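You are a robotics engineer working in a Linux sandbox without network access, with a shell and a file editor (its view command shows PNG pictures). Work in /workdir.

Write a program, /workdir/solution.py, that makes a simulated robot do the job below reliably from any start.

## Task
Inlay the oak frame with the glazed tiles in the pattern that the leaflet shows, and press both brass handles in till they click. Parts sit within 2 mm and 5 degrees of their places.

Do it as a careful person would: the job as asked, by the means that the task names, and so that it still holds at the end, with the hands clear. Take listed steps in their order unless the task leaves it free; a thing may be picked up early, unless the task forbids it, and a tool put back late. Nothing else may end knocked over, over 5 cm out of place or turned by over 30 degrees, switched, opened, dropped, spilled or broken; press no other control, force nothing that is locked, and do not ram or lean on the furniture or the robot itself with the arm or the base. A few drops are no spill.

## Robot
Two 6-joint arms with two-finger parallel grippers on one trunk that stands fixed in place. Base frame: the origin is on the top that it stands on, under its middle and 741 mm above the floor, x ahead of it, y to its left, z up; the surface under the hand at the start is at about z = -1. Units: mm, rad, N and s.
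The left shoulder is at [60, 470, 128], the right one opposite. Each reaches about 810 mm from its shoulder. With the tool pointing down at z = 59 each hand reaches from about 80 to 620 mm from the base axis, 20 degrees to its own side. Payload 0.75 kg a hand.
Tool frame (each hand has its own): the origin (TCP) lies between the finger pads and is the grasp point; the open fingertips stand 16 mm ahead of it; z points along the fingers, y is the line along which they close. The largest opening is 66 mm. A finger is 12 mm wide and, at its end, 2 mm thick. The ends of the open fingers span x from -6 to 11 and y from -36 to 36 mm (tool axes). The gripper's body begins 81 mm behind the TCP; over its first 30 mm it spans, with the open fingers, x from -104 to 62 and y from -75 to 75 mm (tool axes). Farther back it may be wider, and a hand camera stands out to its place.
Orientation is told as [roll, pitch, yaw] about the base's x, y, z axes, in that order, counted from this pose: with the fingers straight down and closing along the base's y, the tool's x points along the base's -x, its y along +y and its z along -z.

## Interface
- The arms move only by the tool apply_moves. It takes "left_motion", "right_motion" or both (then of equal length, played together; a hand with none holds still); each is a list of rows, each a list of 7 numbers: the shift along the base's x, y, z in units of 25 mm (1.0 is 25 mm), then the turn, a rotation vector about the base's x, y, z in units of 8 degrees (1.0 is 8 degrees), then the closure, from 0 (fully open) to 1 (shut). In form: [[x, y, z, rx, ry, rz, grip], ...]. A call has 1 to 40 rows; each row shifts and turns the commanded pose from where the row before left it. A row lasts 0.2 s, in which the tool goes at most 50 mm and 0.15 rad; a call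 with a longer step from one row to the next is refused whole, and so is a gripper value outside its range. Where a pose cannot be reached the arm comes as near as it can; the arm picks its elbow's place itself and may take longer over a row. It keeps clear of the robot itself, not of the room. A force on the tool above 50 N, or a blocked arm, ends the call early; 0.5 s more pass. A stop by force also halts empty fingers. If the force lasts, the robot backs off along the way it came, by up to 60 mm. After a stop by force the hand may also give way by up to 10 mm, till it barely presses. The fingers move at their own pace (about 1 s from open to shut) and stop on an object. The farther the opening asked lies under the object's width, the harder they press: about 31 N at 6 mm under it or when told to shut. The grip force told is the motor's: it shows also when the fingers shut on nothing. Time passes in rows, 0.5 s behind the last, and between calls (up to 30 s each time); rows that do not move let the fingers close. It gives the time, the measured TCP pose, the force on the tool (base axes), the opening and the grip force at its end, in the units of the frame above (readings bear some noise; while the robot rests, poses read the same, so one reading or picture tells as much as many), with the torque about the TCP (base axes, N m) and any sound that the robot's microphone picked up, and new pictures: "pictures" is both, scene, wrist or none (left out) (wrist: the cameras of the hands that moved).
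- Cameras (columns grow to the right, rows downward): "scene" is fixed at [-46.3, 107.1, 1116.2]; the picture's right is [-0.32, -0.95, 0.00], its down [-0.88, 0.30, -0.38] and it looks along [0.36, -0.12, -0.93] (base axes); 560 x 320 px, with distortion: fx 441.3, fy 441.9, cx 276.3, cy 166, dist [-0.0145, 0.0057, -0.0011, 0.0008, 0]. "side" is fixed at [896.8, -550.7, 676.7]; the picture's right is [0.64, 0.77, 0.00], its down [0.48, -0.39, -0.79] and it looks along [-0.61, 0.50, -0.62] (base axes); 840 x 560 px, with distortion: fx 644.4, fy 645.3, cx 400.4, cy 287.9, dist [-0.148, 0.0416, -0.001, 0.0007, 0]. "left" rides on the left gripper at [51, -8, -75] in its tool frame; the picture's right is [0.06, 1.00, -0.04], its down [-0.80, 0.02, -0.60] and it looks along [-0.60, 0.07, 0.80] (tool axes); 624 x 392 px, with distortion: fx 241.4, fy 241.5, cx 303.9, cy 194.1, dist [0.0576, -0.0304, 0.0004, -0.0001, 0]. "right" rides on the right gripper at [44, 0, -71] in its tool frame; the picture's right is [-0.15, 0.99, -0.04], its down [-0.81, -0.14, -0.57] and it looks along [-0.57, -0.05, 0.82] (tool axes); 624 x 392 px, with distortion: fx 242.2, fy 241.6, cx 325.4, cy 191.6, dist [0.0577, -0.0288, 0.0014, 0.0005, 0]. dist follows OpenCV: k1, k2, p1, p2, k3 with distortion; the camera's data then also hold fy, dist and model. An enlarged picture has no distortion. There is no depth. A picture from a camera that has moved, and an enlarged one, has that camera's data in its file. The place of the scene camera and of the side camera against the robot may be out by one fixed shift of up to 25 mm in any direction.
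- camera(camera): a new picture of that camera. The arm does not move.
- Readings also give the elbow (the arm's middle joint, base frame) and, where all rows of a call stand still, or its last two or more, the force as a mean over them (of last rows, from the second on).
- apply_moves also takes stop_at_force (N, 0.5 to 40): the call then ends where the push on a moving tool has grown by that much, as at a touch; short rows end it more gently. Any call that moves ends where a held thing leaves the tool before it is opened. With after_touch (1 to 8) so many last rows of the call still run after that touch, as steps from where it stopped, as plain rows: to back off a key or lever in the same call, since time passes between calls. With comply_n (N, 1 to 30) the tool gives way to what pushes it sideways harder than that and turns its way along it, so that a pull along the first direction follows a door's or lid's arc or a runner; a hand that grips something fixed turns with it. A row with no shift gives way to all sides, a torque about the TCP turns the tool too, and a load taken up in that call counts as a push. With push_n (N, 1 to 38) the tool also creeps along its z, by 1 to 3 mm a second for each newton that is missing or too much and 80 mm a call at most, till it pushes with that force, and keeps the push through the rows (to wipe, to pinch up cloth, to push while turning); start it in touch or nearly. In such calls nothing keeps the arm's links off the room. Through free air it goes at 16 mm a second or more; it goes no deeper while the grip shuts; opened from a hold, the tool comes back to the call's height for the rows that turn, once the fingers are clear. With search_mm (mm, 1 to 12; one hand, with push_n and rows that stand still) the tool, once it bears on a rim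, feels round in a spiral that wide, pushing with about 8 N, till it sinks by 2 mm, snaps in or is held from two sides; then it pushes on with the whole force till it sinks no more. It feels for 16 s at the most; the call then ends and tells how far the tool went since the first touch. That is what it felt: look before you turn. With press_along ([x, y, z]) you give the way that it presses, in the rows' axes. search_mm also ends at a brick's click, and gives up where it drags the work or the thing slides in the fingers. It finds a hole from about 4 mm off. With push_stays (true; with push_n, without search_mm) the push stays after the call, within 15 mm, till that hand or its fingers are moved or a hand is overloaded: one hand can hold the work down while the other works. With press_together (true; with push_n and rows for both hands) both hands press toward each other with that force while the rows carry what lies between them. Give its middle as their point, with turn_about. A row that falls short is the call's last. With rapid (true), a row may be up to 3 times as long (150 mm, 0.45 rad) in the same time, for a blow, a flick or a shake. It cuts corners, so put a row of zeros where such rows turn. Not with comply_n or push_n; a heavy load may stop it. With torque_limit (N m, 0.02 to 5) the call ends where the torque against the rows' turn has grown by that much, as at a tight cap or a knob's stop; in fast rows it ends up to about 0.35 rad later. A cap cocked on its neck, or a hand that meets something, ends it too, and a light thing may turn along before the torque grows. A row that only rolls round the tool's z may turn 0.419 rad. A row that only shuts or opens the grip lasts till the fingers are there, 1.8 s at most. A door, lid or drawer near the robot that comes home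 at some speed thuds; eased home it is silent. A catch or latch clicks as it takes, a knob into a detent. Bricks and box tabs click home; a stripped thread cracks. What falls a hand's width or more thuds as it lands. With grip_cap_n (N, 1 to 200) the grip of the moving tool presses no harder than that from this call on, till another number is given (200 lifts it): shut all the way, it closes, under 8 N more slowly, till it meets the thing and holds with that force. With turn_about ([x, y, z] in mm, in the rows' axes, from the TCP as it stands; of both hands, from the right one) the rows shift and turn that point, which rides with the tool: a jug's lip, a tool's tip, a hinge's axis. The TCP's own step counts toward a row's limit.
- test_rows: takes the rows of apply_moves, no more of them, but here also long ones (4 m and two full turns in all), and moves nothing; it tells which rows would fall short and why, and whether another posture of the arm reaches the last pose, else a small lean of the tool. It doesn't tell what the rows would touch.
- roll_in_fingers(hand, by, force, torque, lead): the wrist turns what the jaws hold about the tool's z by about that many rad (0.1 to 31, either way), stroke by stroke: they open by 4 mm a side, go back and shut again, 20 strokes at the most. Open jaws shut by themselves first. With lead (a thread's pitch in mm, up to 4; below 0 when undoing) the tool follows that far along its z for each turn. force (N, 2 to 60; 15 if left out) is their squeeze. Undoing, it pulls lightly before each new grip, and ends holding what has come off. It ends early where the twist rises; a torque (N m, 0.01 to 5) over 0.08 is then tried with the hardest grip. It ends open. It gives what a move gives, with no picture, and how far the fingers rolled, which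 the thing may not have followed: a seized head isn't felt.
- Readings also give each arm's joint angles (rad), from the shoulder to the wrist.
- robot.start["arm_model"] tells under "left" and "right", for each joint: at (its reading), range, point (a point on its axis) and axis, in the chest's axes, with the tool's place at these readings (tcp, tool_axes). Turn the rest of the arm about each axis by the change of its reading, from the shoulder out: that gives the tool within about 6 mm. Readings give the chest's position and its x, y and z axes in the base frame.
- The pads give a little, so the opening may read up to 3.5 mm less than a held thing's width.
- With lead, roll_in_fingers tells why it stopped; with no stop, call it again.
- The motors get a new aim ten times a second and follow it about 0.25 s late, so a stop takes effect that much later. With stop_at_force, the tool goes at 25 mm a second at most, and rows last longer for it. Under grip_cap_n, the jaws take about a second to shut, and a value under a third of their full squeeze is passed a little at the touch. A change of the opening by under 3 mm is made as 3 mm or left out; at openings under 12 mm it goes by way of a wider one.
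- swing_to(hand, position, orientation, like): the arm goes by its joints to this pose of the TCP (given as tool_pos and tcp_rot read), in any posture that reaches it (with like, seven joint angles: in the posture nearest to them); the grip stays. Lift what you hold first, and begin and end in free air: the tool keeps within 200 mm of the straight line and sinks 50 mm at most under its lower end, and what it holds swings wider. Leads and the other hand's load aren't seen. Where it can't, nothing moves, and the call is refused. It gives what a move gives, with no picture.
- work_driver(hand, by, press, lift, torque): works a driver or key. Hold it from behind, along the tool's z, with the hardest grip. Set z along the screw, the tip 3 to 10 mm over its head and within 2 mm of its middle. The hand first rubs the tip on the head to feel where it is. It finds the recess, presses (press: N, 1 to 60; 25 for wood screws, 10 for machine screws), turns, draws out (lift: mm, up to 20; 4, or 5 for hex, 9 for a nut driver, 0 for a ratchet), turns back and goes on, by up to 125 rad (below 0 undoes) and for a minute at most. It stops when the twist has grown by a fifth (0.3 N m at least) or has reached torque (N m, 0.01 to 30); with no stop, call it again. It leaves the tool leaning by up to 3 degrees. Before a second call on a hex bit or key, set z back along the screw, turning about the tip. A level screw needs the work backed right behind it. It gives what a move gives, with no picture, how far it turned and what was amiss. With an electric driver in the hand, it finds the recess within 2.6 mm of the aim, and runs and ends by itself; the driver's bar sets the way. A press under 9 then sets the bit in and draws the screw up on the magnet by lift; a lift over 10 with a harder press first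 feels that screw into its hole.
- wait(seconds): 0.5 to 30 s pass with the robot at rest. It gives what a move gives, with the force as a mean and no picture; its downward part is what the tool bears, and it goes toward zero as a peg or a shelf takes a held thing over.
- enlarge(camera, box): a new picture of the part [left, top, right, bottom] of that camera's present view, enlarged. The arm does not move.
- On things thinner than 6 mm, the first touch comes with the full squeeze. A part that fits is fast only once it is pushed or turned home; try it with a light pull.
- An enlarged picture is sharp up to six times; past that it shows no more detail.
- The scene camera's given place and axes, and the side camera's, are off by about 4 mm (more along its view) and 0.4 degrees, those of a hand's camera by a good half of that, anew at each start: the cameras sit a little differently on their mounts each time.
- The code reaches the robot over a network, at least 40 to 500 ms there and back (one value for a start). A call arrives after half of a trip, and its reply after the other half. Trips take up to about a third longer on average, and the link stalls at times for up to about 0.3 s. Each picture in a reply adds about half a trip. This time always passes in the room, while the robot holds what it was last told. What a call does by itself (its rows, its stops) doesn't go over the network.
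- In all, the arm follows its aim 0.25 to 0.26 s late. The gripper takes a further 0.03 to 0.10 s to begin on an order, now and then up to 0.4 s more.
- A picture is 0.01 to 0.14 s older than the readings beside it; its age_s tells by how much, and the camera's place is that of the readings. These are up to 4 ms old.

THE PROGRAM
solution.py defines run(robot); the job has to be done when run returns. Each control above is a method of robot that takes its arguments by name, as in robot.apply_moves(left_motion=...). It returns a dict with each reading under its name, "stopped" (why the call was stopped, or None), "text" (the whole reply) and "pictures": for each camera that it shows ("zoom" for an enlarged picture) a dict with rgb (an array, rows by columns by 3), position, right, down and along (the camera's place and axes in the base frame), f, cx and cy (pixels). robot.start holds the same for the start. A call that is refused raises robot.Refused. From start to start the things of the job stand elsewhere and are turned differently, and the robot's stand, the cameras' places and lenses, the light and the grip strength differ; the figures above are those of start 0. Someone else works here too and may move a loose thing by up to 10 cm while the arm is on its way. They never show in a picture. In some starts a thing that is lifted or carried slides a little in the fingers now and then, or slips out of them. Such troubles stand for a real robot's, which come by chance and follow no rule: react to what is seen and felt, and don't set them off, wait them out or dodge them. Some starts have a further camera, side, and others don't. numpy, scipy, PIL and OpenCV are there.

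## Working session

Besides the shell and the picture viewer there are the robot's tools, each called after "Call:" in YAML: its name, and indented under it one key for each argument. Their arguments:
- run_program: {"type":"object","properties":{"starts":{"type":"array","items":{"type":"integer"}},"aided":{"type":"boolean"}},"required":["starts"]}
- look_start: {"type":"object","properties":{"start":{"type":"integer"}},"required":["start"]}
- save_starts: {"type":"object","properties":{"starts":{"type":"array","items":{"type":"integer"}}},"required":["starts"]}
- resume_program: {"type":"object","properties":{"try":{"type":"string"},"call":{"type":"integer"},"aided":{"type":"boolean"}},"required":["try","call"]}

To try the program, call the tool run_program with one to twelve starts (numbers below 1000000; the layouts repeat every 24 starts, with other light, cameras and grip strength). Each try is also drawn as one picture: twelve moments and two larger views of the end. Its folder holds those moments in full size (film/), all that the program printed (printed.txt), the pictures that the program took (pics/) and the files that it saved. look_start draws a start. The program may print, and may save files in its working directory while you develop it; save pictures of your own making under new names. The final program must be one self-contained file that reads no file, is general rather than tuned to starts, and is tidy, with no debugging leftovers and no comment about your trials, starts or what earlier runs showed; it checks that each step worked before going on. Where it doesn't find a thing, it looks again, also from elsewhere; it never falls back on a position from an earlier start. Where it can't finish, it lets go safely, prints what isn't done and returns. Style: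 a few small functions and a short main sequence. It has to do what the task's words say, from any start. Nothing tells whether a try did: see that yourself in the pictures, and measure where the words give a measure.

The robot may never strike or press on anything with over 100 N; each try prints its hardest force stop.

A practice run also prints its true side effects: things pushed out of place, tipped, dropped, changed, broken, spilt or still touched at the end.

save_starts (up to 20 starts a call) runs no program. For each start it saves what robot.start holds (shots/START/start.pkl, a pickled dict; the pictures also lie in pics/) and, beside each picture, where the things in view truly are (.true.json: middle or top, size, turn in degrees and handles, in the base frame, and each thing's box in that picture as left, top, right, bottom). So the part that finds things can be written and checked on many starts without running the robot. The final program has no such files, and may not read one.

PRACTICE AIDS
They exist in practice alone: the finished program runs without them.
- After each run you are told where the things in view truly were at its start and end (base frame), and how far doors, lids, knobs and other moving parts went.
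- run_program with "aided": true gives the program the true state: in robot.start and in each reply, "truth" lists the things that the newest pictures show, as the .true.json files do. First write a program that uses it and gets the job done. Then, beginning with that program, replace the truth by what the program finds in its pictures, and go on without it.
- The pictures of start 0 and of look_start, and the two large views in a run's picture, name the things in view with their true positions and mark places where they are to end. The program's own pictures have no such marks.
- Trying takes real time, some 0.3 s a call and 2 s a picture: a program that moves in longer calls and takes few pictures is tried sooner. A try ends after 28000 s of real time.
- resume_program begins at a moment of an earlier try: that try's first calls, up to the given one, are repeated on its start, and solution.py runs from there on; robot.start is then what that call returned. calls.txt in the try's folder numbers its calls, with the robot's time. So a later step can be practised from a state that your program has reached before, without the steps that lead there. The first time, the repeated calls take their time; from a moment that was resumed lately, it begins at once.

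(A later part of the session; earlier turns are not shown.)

```bash
cd /workdir && wc -l src/*.py && cat build.py dev.py mont.py exp/recorder.py
```

```text
   74 src/00_head.py
  210 src/10_shapes.py
  208 src/20_vision.py
  226 src/30_arm.py
   74 src/40_calib.py
  139 src/50_bench.py
  931 total
import sys,glob,re
mode=sys.argv[1]
parts=[open(f).read().strip('\n') for f in sorted(glob.glob('/workdir/src/*.py'))]
s='\n\n\n'.join(parts)+'\n'
if mode=='final':
    s=''.join(l for l in s.splitlines(True) if '#DEV' not in l)
else:
    for f in sys.argv[2:]: s+='\n\n'+open(f).read()
    s+='\n\n'+open('/workdir/exp/recorder.py').read()
open('/workdir/tmp/lib.py' if mode=='lib' else '/workdir/solution.py','w').write(s)
import os,sys,glob,json,pickle,cv2,numpy as np
os.system('cd /workdir && python3 build.py lib')
exec(open('/workdir/tmp/lib.py').read())
print=builtins.print
from mont import mont
def load(run):
    d=glob.glob('/workdir/runs/%s*'%run)[0]
    start,rec,keep=pickle.load(open(d+'/rec.pkl','rb'))
    zs=sorted(glob.glob(d+'/pics/*zoom.png'),key=lambda f:int(os.path.basename(f).split('_')[0]))
    metas=[r[2]['pictures']['zoom'] for r in rec if isinstance(r[2],dict) and 'zoom' in r[2].get('pictures',{})]
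    def view(k):
        m=dict(k.get('meta') or metas[k['n']]); m['rgb']=cv2.imread(zs[k['n']])[...,::-1].copy() if k.get('jpg') is None else cv2.imdecode(k['jpg'],1)
        v=View(m,k['camera']); v.clear=cv2.imdecode(k['clear'],0); return v
    return start,rec,keep,view
def draw(v,items=(),s=1,col=(255,255,0)):
    im=cv2.resize(v.rgb[...,::-1],None,fx=s,fy=s,interpolation=cv2.INTER_CUBIC)
    for shape,place in items:
        for u in v.outline(shape,place)[1]: cv2.circle(im,tuple(int(round(x)) for x in (u+.5)*s-.5),1,col,-1)
    return im
def p6(T): return np.r_[T[:3,3],Rotation.from_matrix(T[:3,:3]).as_euler('xyz',degrees=True)].round(1)
class Replay:
    class Refused(Exception): pass
    def __init__(s,run):
        d=glob.glob('/workdir/runs/%s*'%run)[0]; s.start,s.rec,s.keep=pickle.load(open(d+'/rec.pkl','rb')); s.i=0
        s.zs=sorted(glob.glob(d+'/pics/*zoom.png'),key=lambda f:int(os.path.basename(f).split('_')[0]))
    def __getattr__(s,name):
        def call(**kw):
            while s.rec[s.i][0]!=name: s.i+=1
            r=s.rec[s.i][2]; s.i+=1
            if 'zoom' in r.get('pictures',{}): z=r['pictures']['zoom']; z['rgb']=cv2.imread(s.zs[z['n']])[...,::-1].copy()
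            return r
        return call
def undist(w,camera,s=1.5):
    H,W=w['rgb'].shape[:2]
    m1,m2=cv2.initUndistortRectifyMap(np.array([[w['f'],0,w['cx']-.5],[0,w['fy'],w['cy']-.5],[0,0,1]]),np.array(w['dist']),None,np.array([[w['f']*s,0,w['cx']*s-.5],[0,w['f']*s,w['cy']*s-.5],[0,0,1]]),(int(W*s),int(H*s)),cv2.CV_32FC1)
    return View(dict(rgb=cv2.remap(w['rgb'],m1,m2,cv2.INTER_CUBIC),f=w['f']*s,cx=w['cx']*s,cy=w['cy']*s),camera)
def toolpose(r,h): return pose(r[h+'_tool_pos'],Rotation.from_euler('xyz',r[h+'_tcp_rot']).as_rotvec())@DOWN
def topview(v,z,x=(-60,760),y=(-620,620),s=1.):
    xs=np.arange(x[1],x[0],-1/s); ys=np.arange(y[1],y[0],-1/s)
    P=np.stack([*np.meshgrid(xs,ys,indexing='ij'),np.full((len(xs),len(ys)),z)],-1)
    return cv2.remap(v.rgb[...,::-1].copy(),v.pixels(P).astype(np.float32),None,cv2.INTER_LINEAR)
import sys,cv2,numpy as np,os
def mont(ims,cols=3,w=624,out='tmp/a.png',names=None):
    L=[]
    for k,i in enumerate(ims):
        i=cv2.resize(i,(w,int(round(i.shape[0]*w/i.shape[1]))),interpolation=cv2.INTER_AREA) if i.shape[1]!=w else i.copy()
        if names: cv2.putText(i,str(names[k]),(4,14),0,0.45,(255,255,0),1)
        L.append(i)
    h=max(i.shape[0] for i in L); rows=(len(L)+cols-1)//cols
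    o=np.zeros((rows*h,cols*w,3),np.uint8)
    for k,i in enumerate(L): o[k//cols*h:k//cols*h+i.shape[0],k%cols*w:k%cols*w+w]=i
    cv2.imwrite(out,o)
if __name__=='__main__':
    fs=sys.argv[3:]; mont([cv2.imread(f) for f in fs],int(sys.argv[1]),int(sys.argv[2]),names=[os.path.basename(f)[:-4] for f in fs])
import pickle, time, traceback, builtins
np.set_printoptions(suppress=True,linewidth=200,precision=2)
REC=[]; KEEP=[]; VERBOSE=0
def p6(T): return None if T is None else np.r_[T[:3,3],Rotation.from_matrix(T[:3,:3]).as_euler('xyz',degrees=True)].round(1)
def d6(A,B): return (between(A,B)*[1,1,1,57.3,57.3,57.3]).round(1)
def print(*a,**k): builtins.print('[%d]'%len(REC),*a,**k)
def keep(tag,view=None,**k):
    if view is not None and getattr(view,'n',None) is None: k.update(jpg=cv2.imencode('.jpg',view.rgb,[cv2.IMWRITE_JPEG_QUALITY,97,cv2.IMWRITE_JPEG_SAMPLING_FACTOR,cv2.IMWRITE_JPEG_SAMPLING_FACTOR_444])[1],meta=dict(f=view.f,cx=view.centre[0]+.5,cy=view.centre[1]+.5))
    KEEP.append(dict(call=len(REC),tag=tag,n=getattr(view,'n',None),camera=None if view is None else view.camera,clear=None if view is None else cv2.imencode('.png',view.clear)[1],**k))
_vi=View.__init__
def _init(self,picture,camera): _vi(self,picture,camera); self.n=picture.get('n')
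View.__init__=_init
class Recorder:
    def __init__(s,robot): s._r=robot; s.start=robot.start; s.Refused=robot.Refused; s.nz=0
    def __getattr__(s,name):
        def call(**kw):
            try: r=getattr(s._r,name)(**kw)
            except s.Refused as e: REC.append((name,kw,str(e))); raise
            if 'zoom' in r.get('pictures',{}): r['pictures']['zoom']['n']=s.nz; s.nz+=1
            if r.get('truth'): s.truth=r['truth']
            REC.append((name,kw,{k:({c:{a:b for a,b in p.items() if a!='rgb' or c!='zoom'} for c,p in v.items()} if k=='pictures' else v) for k,v in r.items()}))
            return r
        return call
_run=globals().get('run')
def run(robot):
    t0=time.time(); c0=time.process_time()
    try: _run(Recorder(robot))
    except Exception: print(traceback.format_exc())
    finally:
        pickle.dump((robot.start,REC,KEEP),open('rec.pkl','wb')); print('real',round(time.time()-t0),'cpu',round(time.process_time()-c0)); builtins.print(' '*3200)
```

```bash
cd /workdir && cat src/00_head.py src/10_shapes.py
```

```text
"""Inlay the oak frame with the glazed tiles and press both brass handles in.

Lengths are in mm, angles in rad, poses are 4 x 4 matrices in the base frame.
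"""
from collections import namedtuple
from itertools import islice, product

import cv2
import numpy as np
from scipy.optimize import least_squares
from scipy.spatial import ConvexHull
from scipy.spatial.transform import Rotation

X, Y, Z = np.eye(3)
DEG = np.pi / 180
inv, norm = np.linalg.inv, np.linalg.norm


class Trouble(Exception):
    """A step did not work out."""


# ---------------------------------------------------------------- poses

def pose(shift=(0, 0, 0), turn=(0, 0, 0)):
    """Pose from a shift and a rotation vector."""
    result = np.eye(4)
    result[:3, :3] = cv2.Rodrigues(np.array(turn, float))[0]
    result[:3, 3] = shift
    return result


def turned(turn):
    return pose(turn=turn)


def yawed(degrees):
    return turned(degrees * DEG * Z)


def carry(by, points):
    return np.asarray(points, float) @ by[:3, :3].T + by[:3, 3]


def moved(start, change):
    """The pose shifted by change[:3] and turned about its own origin by change[3:]."""
    result = turned(change[3:]) @ start
    result[:3, 3] = start[:3, 3] + change[:3]
    return result


def between(start, end):
    """The change, as `moved` takes it, that leads from one pose to the other."""
    turn = Rotation.from_matrix(end[:3, :3] @ start[:3, :3].T).as_rotvec()
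    return np.concatenate([end[:3, 3] - start[:3, 3], turn])


def raised(start, height):
    return pose(height * Z) @ start


def heading(vector):
    return np.arctan2(vector[1], vector[0])


def unit(vectors):
    return vectors / np.maximum(norm(vectors, axis=-1, keepdims=True), 1e-9)


def grid(*axes):
    return np.array(list(product(*axes)), float)


DOWN = turned(np.pi * Y)
# ---------------------------------------------------------------- the kit's shapes

PITCH = 76.0                                    # diagonal of a square pocket
INNER, OUTER = (113.0, 75.1), (146.9, 88.9)     # half sizes of the frame's rim
RIM, BOARD = 8.4, 9.6                           # rim over the frame's floor, floor over the mat
HOLE = (133.0, 35.0)
RIB = np.array([(-0.9, 0), (-0.9, 2.2), (0, 3.5), (0.9, 2.2), (0.9, 0)])     # cross section
THICK = 13.0                                    # of a tile
TUBE, BAR, PIN = 4.3, 28.0, 8.0                 # a handle's radius, bar over collars, pin length
TIP = np.array([3.9, 0.4, 15])                  # middle of the fingertips in the tool frame

Grasp = namedtuple("Grasp", "tool width cost")  # the tool's pose in the part's frame


def line(start, end, spacing=3.0, margin=2.0):
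    """Samples of a straight edge: rows of point and direction."""
    start, end = np.array(start, float), np.array(end, float)
    length, way = norm(end - start), unit(end - start)
    steps = np.linspace(margin, length - margin, max(2, int(length / spacing)))
    return np.c_[start + np.outer(steps, way), np.tile(way, (len(steps), 1))]


def ring(centre, radius, count=16):
    """Samples of a level circle."""
    angles = np.linspace(0, 2 * np.pi, count, endpoint=False)
    spokes = np.c_[np.cos(angles), np.sin(angles), 0 * angles]
    return np.c_[centre + radius * spokes, np.cross(Z, spokes)]


def sides(outline):
    """Start, end and outward normal of each side of an anticlockwise outline."""
    points = np.c_[outline, np.zeros(len(outline))]
    return [(a, b, np.cross(unit(b - a), Z)) for a, b in zip(points, np.roll(points, -1, 0))]


def rectangle(half):
    return np.array([(1, 1), (-1, 1), (-1, -1), (1, -1)]) * np.array(half, float)


def pinches(at, width, cost=0.0):
    """Grasps with the fingertips at the pose `at`, coming down its z and closing along its y."""
    return [Grasp(at @ pose(aside * Y, lean * DEG * Y) @ yawed(flip) @ DOWN @ pose(-TIP), width,
                  cost + abs(aside) / 2 + (lean / 15) ** 2)
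            for aside, lean, flip in product((0, -3, 3), (0, -15, 15, -30, 30), (0, 180))]


class Shape:
    """A body made of convex pieces, each given by its corners."""

    def __init__(self, *pieces):
        self.pieces, self.corners = pieces, np.vstack(pieces)
        self.middle = self.corners.mean(0)
        self.planes = [np.unique(ConvexHull(piece).equations.round(5), axis=0).T for piece in pieces]

    def distance(self, points):
        return np.min([(points @ planes[:3] + planes[3]).max(-1) for planes in self.planes], axis=0)

    def hides(self, points, eye):
        """Which of the points the body keeps from the eye."""
        hidden = False
        for planes in self.planes:
            outside, nearing = points @ planes[:3] + planes[3] - 0.4, unit(points - eye) @ planes[:3] + 1e-9
            enter = np.where(nearing > 0, outside / nearing, 3).max(1)
            hidden |= enter < np.where(nearing < 0, outside / nearing, 999).min(1)
        return hidden


class Prism(Shape):
    """An upright body on an anticlockwise outline; `bevels` shift its lower and upper edges."""
    twins = [yawed(0), yawed(180)]      # turns that leave it as it was
    attitudes = [np.eye(4)], []         # how it lies as a rule, and how else it may

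    def __init__(self, outline, bottom, top, spacing=3.0, bevels=(0, 0)):
        super().__init__(np.array([(*corner, height) for corner in outline for height in (bottom, top)]))
        self.sides, self.bottom, self.top = sides(outline), bottom, top
        self.face = np.array([(top - 1) * Z + share * a for a, _, _ in self.sides for share in np.linspace(0.1, 0.6, 8)])
        low, high = np.add((bottom, top), bevels)
        self.rims = []                  # for each side: upper edge, lower edge, both as one double edge
        for a, b, _ in self.sides:
            rim = np.pad(line(a, b, spacing, 2.5), ((0, 0), (0, 1)))
            self.rims.append([rim + (0, 0, z, 0, 0, 0, drop) for z, drop in ((high, 0), (low, 0), (high, low - high))])

    def edges(self, eye):
        """Samples of the edges seen from the eye. A side that looks narrow gives a double edge."""
        facing = [(eye - a) @ out / norm(eye) for a, _, out in self.sides]
        result = [np.zeros((0, 7))]
        for index, (upper, lower, double) in enumerate(self.rims):
            if facing[index] > 0:
                result += [upper, lower] if facing[index] > 0.45 else [double]
            else:
                result += [upper] * int(eye[2] > self.top) + [lower] * int(eye[2] < self.bottom)
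            if facing[index] * facing[index - 1] < 0:
                corner = self.sides[index][0] - unit(self.sides[index][0])
                heights = np.linspace(self.bottom + 4, self.top - 2, int(8 - 8 * unit(eye)[2] ** 2))
                result.append([*corner, *Z, 0] + np.outer(heights, np.eye(7)[2]))
        return np.vstack(result)


class TileShape(Prism):
    """A tile; its origin is on its underside, midway between the places where it is gripped.

    A triangle has its long side along x and its right angle toward +y.
    """

    def __init__(self, name, width, turns):
        tall = width + 1.2              # a triangle's height with its cut corner
        triangle = np.array([(tall, 0), (0, tall), (-tall, 0)]) - (0, width / 2)
        super().__init__(rectangle([width / 2] * 2) if turns == 4 else triangle, 0, THICK, width / 20, (2.2, -0.4))
        self.name, self.twins = name, [yawed(yaw) for yaw in range(0, 360, 360 // turns)]
        leaning = [turned(35 * DEG * yawed(yaw)[:3, 0]) for yaw in range(0, 360 // turns, 45)]
        self.attitudes = [np.eye(4)], leaning + self.tipped(90)
        self.grasps = [grasp for twin in self.twins[:2] for grasp in pinches(raised(twin, THICK - 5.5), width)]
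        for a, b, out in self.sides:
            at = np.eye(4)
            at[:3] = np.c_[unit(a - b), Z, -out, self.middle + ((a - self.middle) @ out - 11) * out]
            self.grasps += pinches(at, THICK)

    def tipped(self, degrees):
        """The attitudes of the tile tipped up so far on each of its sides."""
        return [turned(degrees * DEG * np.cross(Z, out)) for _, _, out in self.sides]


class HandleShape(Shape):
    """A handle; its origin is midway between the collars' undersides, x runs along the bar, z up."""
    name, twins = "handle", [yawed(0), yawed(180)]
    attitudes = [turned(96 * DEG * X)], [turned(roll * DEG * X) for roll in (0, 25, 50, 72, 120)]

    def __init__(self):
        tube = (-TUBE, TUBE)
        super().__init__(grid((-34, 34), tube, tube) + BAR * Z,
                         *[grid(tube, tube, (-PIN, BAR)) + x * X for x in (-35, 35)])
        bend = np.linspace(0.1, 1.47, 6)
        half = np.vstack([line((0, 0, BAR), (24, 0, BAR), 2.4, 1.2), line((35, 0, 6), (35, 0, 17), 2, 1),
                          [(24 + 11 * np.sin(a), 0, 17 + 11 * np.cos(a), np.cos(a), 0, -np.sin(a)) for a in bend],
                          line((35, 0, -1), (35, 0, -5.5), 1, 0)])
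        self.spine = np.vstack([half, half * (-1, 1, 1, -1, 1, 1)])
        self.radii = np.where(self.spine[:, 2:3] > 0, TUBE, 2.8)
        self.discs = [(np.array((x, 0, z)), ring((x, 0, z), radius, count), face) for x in (-35, 35)
                      for z, radius, count, face in ((0, 6.9, 14, -1), (2.5, 6.9, 14, 1), (-PIN, 1.6, 5, -1))]
        self.corners = np.vstack([self.edges(1000 * way)[::2, :3] for way in (Y, Z, Y - Z, -Y - Z)])
        self.face = self.spine[:, :3]
        self.grasps = []
        for x, roll, depth in product((0, -14, 14), range(-156, 157, 12), (7, 3.5)):
            at = pose((x, 0, BAR), roll * DEG * X) @ pose(-depth * Z)
            self.grasps += pinches(at, 2 * TUBE, abs(x) / 7 - depth / 4)
        for x, roll in product((-35, 35), (-110, -90, -70, 70, 90, 110)):
            at = pose((x, 0, 11), 90 * DEG * Y) @ turned(roll * DEG * X) @ pose(-4.5 * Z)
            self.grasps += pinches(at, 2 * TUBE, 6)

    def edges(self, eye):
        aside = self.radii * unit(np.cross(self.spine[:, 3:], eye - self.spine[:, :3]))
        result = [self.spine + side * np.c_[aside, 0 * aside] for side in (-1, 1)]
        for centre, rim, face in self.discs:
            sight = eye - centre
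            result.append(rim[((rim[:, :3] - centre) @ sight > 0) != (face * sight[2] > 0)])
        return np.vstack(result)


class FrameShape(Shape):
    """The frame; its origin is the middle of its floor, x runs along its length."""

    def __init__(self):
        inner, outer = sides(rectangle(INNER)), sides(rectangle(OUTER))
        super().__init__(Prism(rectangle(INNER), -BOARD, 0).corners,
                         *[np.array([corner + z * Z for corner in (*within[:2], *without[:2]) for z in (-BOARD, RIM)])
                           for within, without in zip(inner, outer)])
        self.rim = np.vstack([ring((x, y, RIM), 3.35) for x, y in rectangle(HOLE)]
                             + [line(a + RIM * Z, b + RIM * Z) for a, b, _ in inner + outer])
        self.ribs = [(line(a, b, 5, 6), out) for centre in grid((-1, 0, 1), (-0.5, 0.5))
                     for a, b, out in sides(PITCH * (centre + [(0.5, 0), (0, 0.5), (-0.5, 0), (0, -0.5)]))]
        self.face = grid((-123, 123), range(-80, 81, 10), [RIM])

    def edges(self, eye):
        ribs = []
        for rib, out in self.ribs:
            across = RIB @ (1, (rib[0, :3] - eye) @ out / eye[2])
            ribs += [rib + [*(side * out + height * Z), 0, 0, 0] for side, height in RIB[[across.argmin(), across.argmax()]]]
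        ribs = np.vstack(ribs)
        sight = eye - ribs[:, :3]
        at_rim = ribs[:, :2] + sight[:, :2] * (RIM - ribs[:, 2:3]) / sight[:, 2:]
        return np.vstack([self.rim, ribs[(abs(at_rim) + 1 < INNER).all(1)]])


FRAME, HANDLE = FrameShape(), HandleShape()
SQUARE = TileShape("square", 50, 4)
LARGE = TileShape("large triangle", 32.4, 1)
SMALL = TileShape("small triangle", 21.4, 1)
STRIP = Prism(rectangle((48, 11)), 0, 7.6)      # a handle's wooden holder
MAT = Prism(rectangle((450, 150)), -12, 0, 8)
TABLE = Shape(grid((-2000, 2000), (-2000, 2000), (-500, MAT.bottom)))
LEAFLET = Prism(rectangle((210.5, 150)) + (0, 150), -0.1, 0, 8)
EASEL = Shape(grid((-212, 212), (0, 302), (-200, 0)))       # the leaflet with what is behind it
TRUNK = Shape(*[Prism(ring((x, y, 0), radius, 8)[:, :2], -20, top).corners for x, y, radius, top in [
    (0, 0, 60, 75), (0, 0, 25, 900), *[(60, y, *size) for y in (-470, 470) for size in ((105, 12), (65, 80), (50, 200))]]])


def facing(x, y, way, z=0):
    return pose((x, y, z), (heading(way) - np.pi / 2) * Z)


SIGNS = list(product((-1, 1), (-1, 1)))
STEPS = [       # the leaflet's steps in their order: colour, shape and places in the frame
    ("red", SQUARE, [facing(38 * x, 0, (1, 1)) for x in (-1, 1)]),
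    ("yellow", SQUARE, [facing(0, 38 * y, (1, 1)) for y in (-1, 1)]),
    ("teal", SQUARE, [facing(76 * x, 38 * y, (1, 1)) for x, y in SIGNS]),
    ("white", LARGE, [facing(38 * x, 58 * y, (0, -y)) for x, y in SIGNS]),
    ("yellow", LARGE, [facing(96 * x, 0, (-x, 0)) for x in (-1, 1)]),
    ("red", SMALL, [facing(103.8 * x, 65.8 * y, (x, y)) for x, y in SIGNS]),
    ("brass", HANDLE, [facing(HOLE[0] * x, 0, (x, 0), RIM) for x in (-1, 1)]),
]
```

```bash
cd /workdir && cat src/20_vision.py
```

```text
# ---------------------------------------------------------------- fitting shapes to pictures

WAYS = 12       # edge directions told apart in the rough search


def camera_pose(picture):
    axes = np.array([picture["right"], picture["down"], picture["along"]]).T
    return pose(picture["position"], Rotation.from_matrix(axes).as_rotvec())


class View:
    """An undistorted picture, where it was taken from, and which pixels are of use."""

    def __init__(self, picture, camera):
        self.rgb, self.camera = picture["rgb"], camera
        self.f, self.centre = picture["f"], np.array([picture["cx"], picture["cy"]]) - 0.5
        self.size = np.array(self.rgb.shape[1::-1])
        logs = np.log(cv2.GaussianBlur(self.rgb.astype(np.float32), (0, 0), 0.8) + 20)
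        self.tones = logs - 0.45 * logs.mean(2, keepdims=True)      # colour counts more than shade
        self.clear = np.zeros(self.rgb.shape[:2], np.uint8)
        self.clear[3:-3, 3:-3] = 1
        self.blockers = []              # things that may stand in front of what is fitted

    def pixels(self, points):
        local = carry(inv(self.camera), points)
        return self.centre + self.f * local[..., :2] / np.maximum(local[..., 2:], 1)

    def ground(self, pixels, height):
        """Where the pixels' rays meet the level plane at this height."""
        flat = (np.atleast_2d(pixels) - self.centre) / self.f
        rays = np.c_[flat, np.ones(len(flat))] @ self.camera[:3, :3].T
        eye = self.camera[:3, 3]
        return eye + rays * (height - eye[2]) / np.minimum(rays[:, 2:], -1e-3)

    def crop(self, point, radius):
        """The part of the view round a point."""
        pixels = self.pixels(point + radius * grid((-1, 1), (-1, 1), [0]) @ self.camera[:3, :3].T)
        left, top = np.clip(pixels.min(0), 0, self.size - 20).astype(int)
        right, bottom = np.clip(pixels.max(0), (left + 20, top + 20), self.size).astype(int)
        cx, cy = self.centre + 0.5 - (left, top)
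        part = View({"rgb": self.rgb[top:bottom, left:right], "f": self.f, "cx": cx, "cy": cy}, self.camera)
        part.clear &= self.clear[top:bottom, left:right]
        return part

    def cover(self, points):
        """Mask of the points' convex hull."""
        hull = cv2.convexHull(np.clip(self.pixels(points), -9999, 9999).round().astype(np.int32))
        return cv2.fillConvexPoly(np.zeros_like(self.clear), hull, 1)

    def hide(self, points):
        self.clear = self.clear & ~cv2.dilate(self.cover(points), np.ones((5, 5)))

    def shows(self, pixels):
        columns, rows = np.clip(pixels, 0, self.size - 1).astype(int).T
        return self.clear[rows, columns] > 0

    def tint(self, points):
        """The colour at these points, as logs of red over green and green over blue."""
        pixels = self.pixels(points)
        columns, rows = pixels[self.shows(pixels)].astype(int).T
        return np.median(-np.diff(self.tones[rows, columns]), axis=0) if len(rows) else np.zeros(2)

    def outline(self, shape, place):
        """The shape's edges in this view: points, pixels, normals, and pixels of a second edge close by."""
        edges = shape.edges(carry(inv(place), self.camera[:3, 3]))
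        points = carry(place, edges[:, :3])
        pixels = self.pixels(points)
        along = unit(self.pixels(points + 0.1 * edges[:, 3:6] @ place[:3, :3].T) - pixels)
        seconds = self.pixels(points + np.outer(edges[:, 6:].sum(1), place[:3, 2]))
        seen = self.shows(pixels)
        for thing in self.blockers:
            back = inv(thing.place)
            seen &= ~thing.shape.hides(carry(back, points), carry(back, self.camera[:3, 3]))
        return points[seen], pixels[seen], along[seen, ::-1] * (1, -1), seconds[seen]

    def slopes(self, pixels, normals, steps):
        """How fast the picture changes at these steps along each normal."""
        profile = 0
        for aside in range(-2, 3):
            starts = pixels + aside * normals[:, ::-1] * (1, -1)
            spots = (starts[:, None] + steps[:, None] * normals[:, None]).astype(np.float32)
            profile = profile + cv2.remap(self.tones, spots, None, cv2.INTER_LINEAR, borderMode=cv2.BORDER_REPLICATE)
        return norm(profile[:, 2:] - profile[:, :-2], axis=2) / 5

    def edge_offsets(self, pixels, normals, seconds, reach):
        """How far along each normal the picture has an edge, and how strong that is."""
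        steps = np.arange(-np.ceil(reach) - 1, np.ceil(reach) + 1.1, 0.5)
        slope = self.slopes(pixels, normals, steps)
        second = cv2.dilate(self.slopes(seconds, normals, steps), np.ones((1, 7)))[:, 1:-1]
        before, here, after = slope[:, :-2], slope[:, 1:-1], slope[:, 2:]
        places = steps[2:-2] + 0.25 * (before - after) / np.minimum(before - 2 * here + after, -1e-6)
        peaks = here * (here >= before) * (here > after)
        best = np.arange(len(peaks)), (peaks * second * np.exp(-4 * (steps[2:-2] / reach) ** 2)).argmax(1)
        return places[best].clip(-2 * reach, 2 * reach), peaks[best]

    def edge_maps(self, shrink):
        """For each edge direction, how near such an edge is, in the picture shrunk so much."""
        tones = cv2.resize(self.tones, None, fx=1 / shrink, fy=1 / shrink, interpolation=cv2.INTER_AREA)
        hidden = cv2.resize(self.clear.astype(np.float32), tones.shape[1::-1], interpolation=cv2.INTER_AREA) < 0.99
        dx, dy = (cv2.Sobel(tones, cv2.CV_32F, *order) / 8 for order in ((1, 0), (0, 1)))
        xx, yy, xy = (dx * dx).sum(2), (dy * dy).sum(2), (dx * dy).sum(2)
        maps = []
        for angle in np.arange(WAYS) * np.pi / WAYS:
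            across = abs(xx * np.cos(angle) ** 2 + yy * np.sin(angle) ** 2 + xy * np.sin(2 * angle))
            strength = np.sqrt(across) - 2 * np.sqrt(abs(xx + yy - across)) - 0.005
            strength = np.tanh(np.maximum(strength, 0) / 0.06).astype(np.float32)
            maps.append(np.where(hidden, 0.2, cv2.GaussianBlur(strength * ~hidden, (0, 0), 1.0)))
        return np.array(maps)


def fit(views, shape, place, reach=3.0, spread=(10.0, 10 * DEG), prior=None):
    """Pull the shape's edges onto the pictures' edges, starting within `reach` mm.

    `spread` tells how far the pose may be from the prior, in shift and turn or for each of
    the six ways. Gives the pose and the share of the edges that were found.
    """
    prior = place if prior is None else prior
    hold = np.diag(np.repeat(spread, 6 // len(spread)) ** -2.0)
    for narrowing in (0, 0.2, 0.4, 0.6, 0.8, 1, 1):
        rows = [np.zeros((0, 9))]
        for view in views:
            points, pixels, normals, seconds = view.outline(shape, place)
            if len(points):
                depth = carry(inv(view.camera), points)[:, 2:]
                pull = np.c_[view.f * normals, -(normals * (pixels - view.centre)).sum(1)]
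                pull = pull / depth @ view.camera[:3, :3].T
                wide, narrow = np.maximum(2, np.array([reach, 0.7]) * view.f / np.median(depth))
                span = wide * (narrow / wide) ** narrowing
                offsets, strengths = view.edge_offsets(pixels, normals, seconds, span)
                trust = np.minimum(1, strengths / max(0.04, 0.2 * np.quantile(strengths, 0.75))) ** 2
                rows.append(np.c_[np.c_[pull, np.cross(points - place[:3, 3], pull), offsets] / narrow,
                                  trust, np.full(len(trust), span / narrow)])
        rows = np.vstack(rows)
        if len(rows) < 12:
            return place, 0.0
        slopes, (offsets, trust, spans), change = rows[:, :6], rows[:, 6:].T, np.zeros(6)
        back = hold @ between(place, prior)
        for scales in np.outer(np.geomspace(1, 0.25, 7), spans):
            weighted = slopes.T * trust / (1 + ((offsets - slopes @ change) / scales) ** 2) / (2 * scales) ** 2
            change = np.linalg.solve(weighted @ slopes + hold, weighted @ offsets + back)
        place = moved(place, change)
    return place, np.mean(trust * (abs(offsets - slopes @ change) < 0.5))


def search(view, shape, guesses, radius, grain=1.5, count=4):
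    """Slide each guessed pose sideways by up to `radius` mm; gives the best few."""
    depth = carry(inv(view.camera), guesses[0][:3, 3])[2]
    shrink = max(1.0, grain * view.f / depth)
    span = int(radius * view.f / depth / shrink) + 1
    maps = np.pad(view.edge_maps(shrink), ((0, 0), (span, span + 1), (span, span + 1)), constant_values=0.2)
    windows = np.lib.stride_tricks.sliding_window_view(maps, (2 * span + 1,) * 2, axis=(1, 2))
    results = []
    for guess in guesses:
        _, pixels, normals, _ = view.outline(shape, guess)
        if len(pixels) >= 12:
            ways = np.round(heading(normals.T) * WAYS / np.pi).astype(int) % WAYS
            columns, rows = ((pixels + 0.5) / shrink).astype(int).T
            thin = slice(None, None, 1 + len(ways) // 150)
            scores = windows[ways[thin], rows[thin], columns[thin]].mean(0)
            row, column = np.unravel_index(scores.argmax(), scores.shape)
            results.append((scores.max(), guess, np.array([column - span, row - span]) * shrink))
    return [pose(view.ground(view.pixels(guess[:3, 3]) + slide, guess[2, 3])[0] - guess[:3, 3]) @ guess
            for _, guess, slide in sorted(results, key=lambda result: -result[0])[:count]]


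def best_fit(views, shape, guesses, **options):
    fits = [fit(views, shape, guess, **options) for guess in guesses]
    return max(fits, key=lambda result: result[1], default=(None, 0.0))


class Camera:
    """One of the robot's cameras; all its pictures are taken enlarged, so without distortion."""

    def __init__(self, robot, name):
        self.robot, self.name = robot, name
        self.whole = robot.camera(camera=name)["pictures"][name]

    def enlarge(self, middle, half):
        box = np.r_[middle - half, middle + half].round().tolist()
        return self.robot.enlarge(camera=self.name, box=box)["pictures"]["zoom"]

    def look(self, camera, points=None, margin=0.0):
        """A view from the pose `camera` that takes in the points, or else all there is."""
        whole = View(self.whole, camera)
        middle, half = whole.size / 2, whole.size / 2
        if points is not None:
            around = np.reshape(points, (-1, 1, 3)) + margin * np.vstack([np.eye(3), -np.eye(3)])
            pixels = np.clip(whole.pixels(around.reshape(-1, 3)), 0, whole.size)
            half = half * np.clip((np.ptp(pixels, axis=0) / whole.size).max(), 1 / 6, 1)
            middle = np.clip((pixels.min(0) + pixels.max(0)) / 2, half, whole.size - half)
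        return View(self.enlarge(middle, half), camera)

    def scan(self, camera, parts):
        """One large view, put together from parts x parts enlarged pictures."""
        size = np.array(self.whole["rgb"].shape[1::-1])
        rough, half = self.enlarge(size / 2, size / 2), 0.53 * size / parts
        whole = {key: parts * rough[key] for key in ("f", "cx", "cy")}
        whole["rgb"] = cv2.resize(rough["rgb"], None, fx=parts, fy=parts)
        for middle in grid(*np.linspace(half, size - half, parts).T):
            piece = self.enlarge(middle, half)
            scale = whole["f"] / piece["f"]
            shift = [whole[key] - 0.5 - scale * (piece[key] - 0.5) for key in ("cx", "cy")]
            piece = cv2.cvtColor(piece["rgb"], cv2.COLOR_RGB2RGBA)
            piece = cv2.warpAffine(piece, np.c_[scale * np.eye(2), shift], whole["rgb"].shape[1::-1])
            inside = piece[..., 3] == 255
            gain = np.median((whole["rgb"][inside] + 1.0) / (piece[inside, :3] + 1.0), axis=0)
            whole["rgb"][inside] = np.minimum(gain * piece[inside, :3], 255)
        return View(whole, camera)
```

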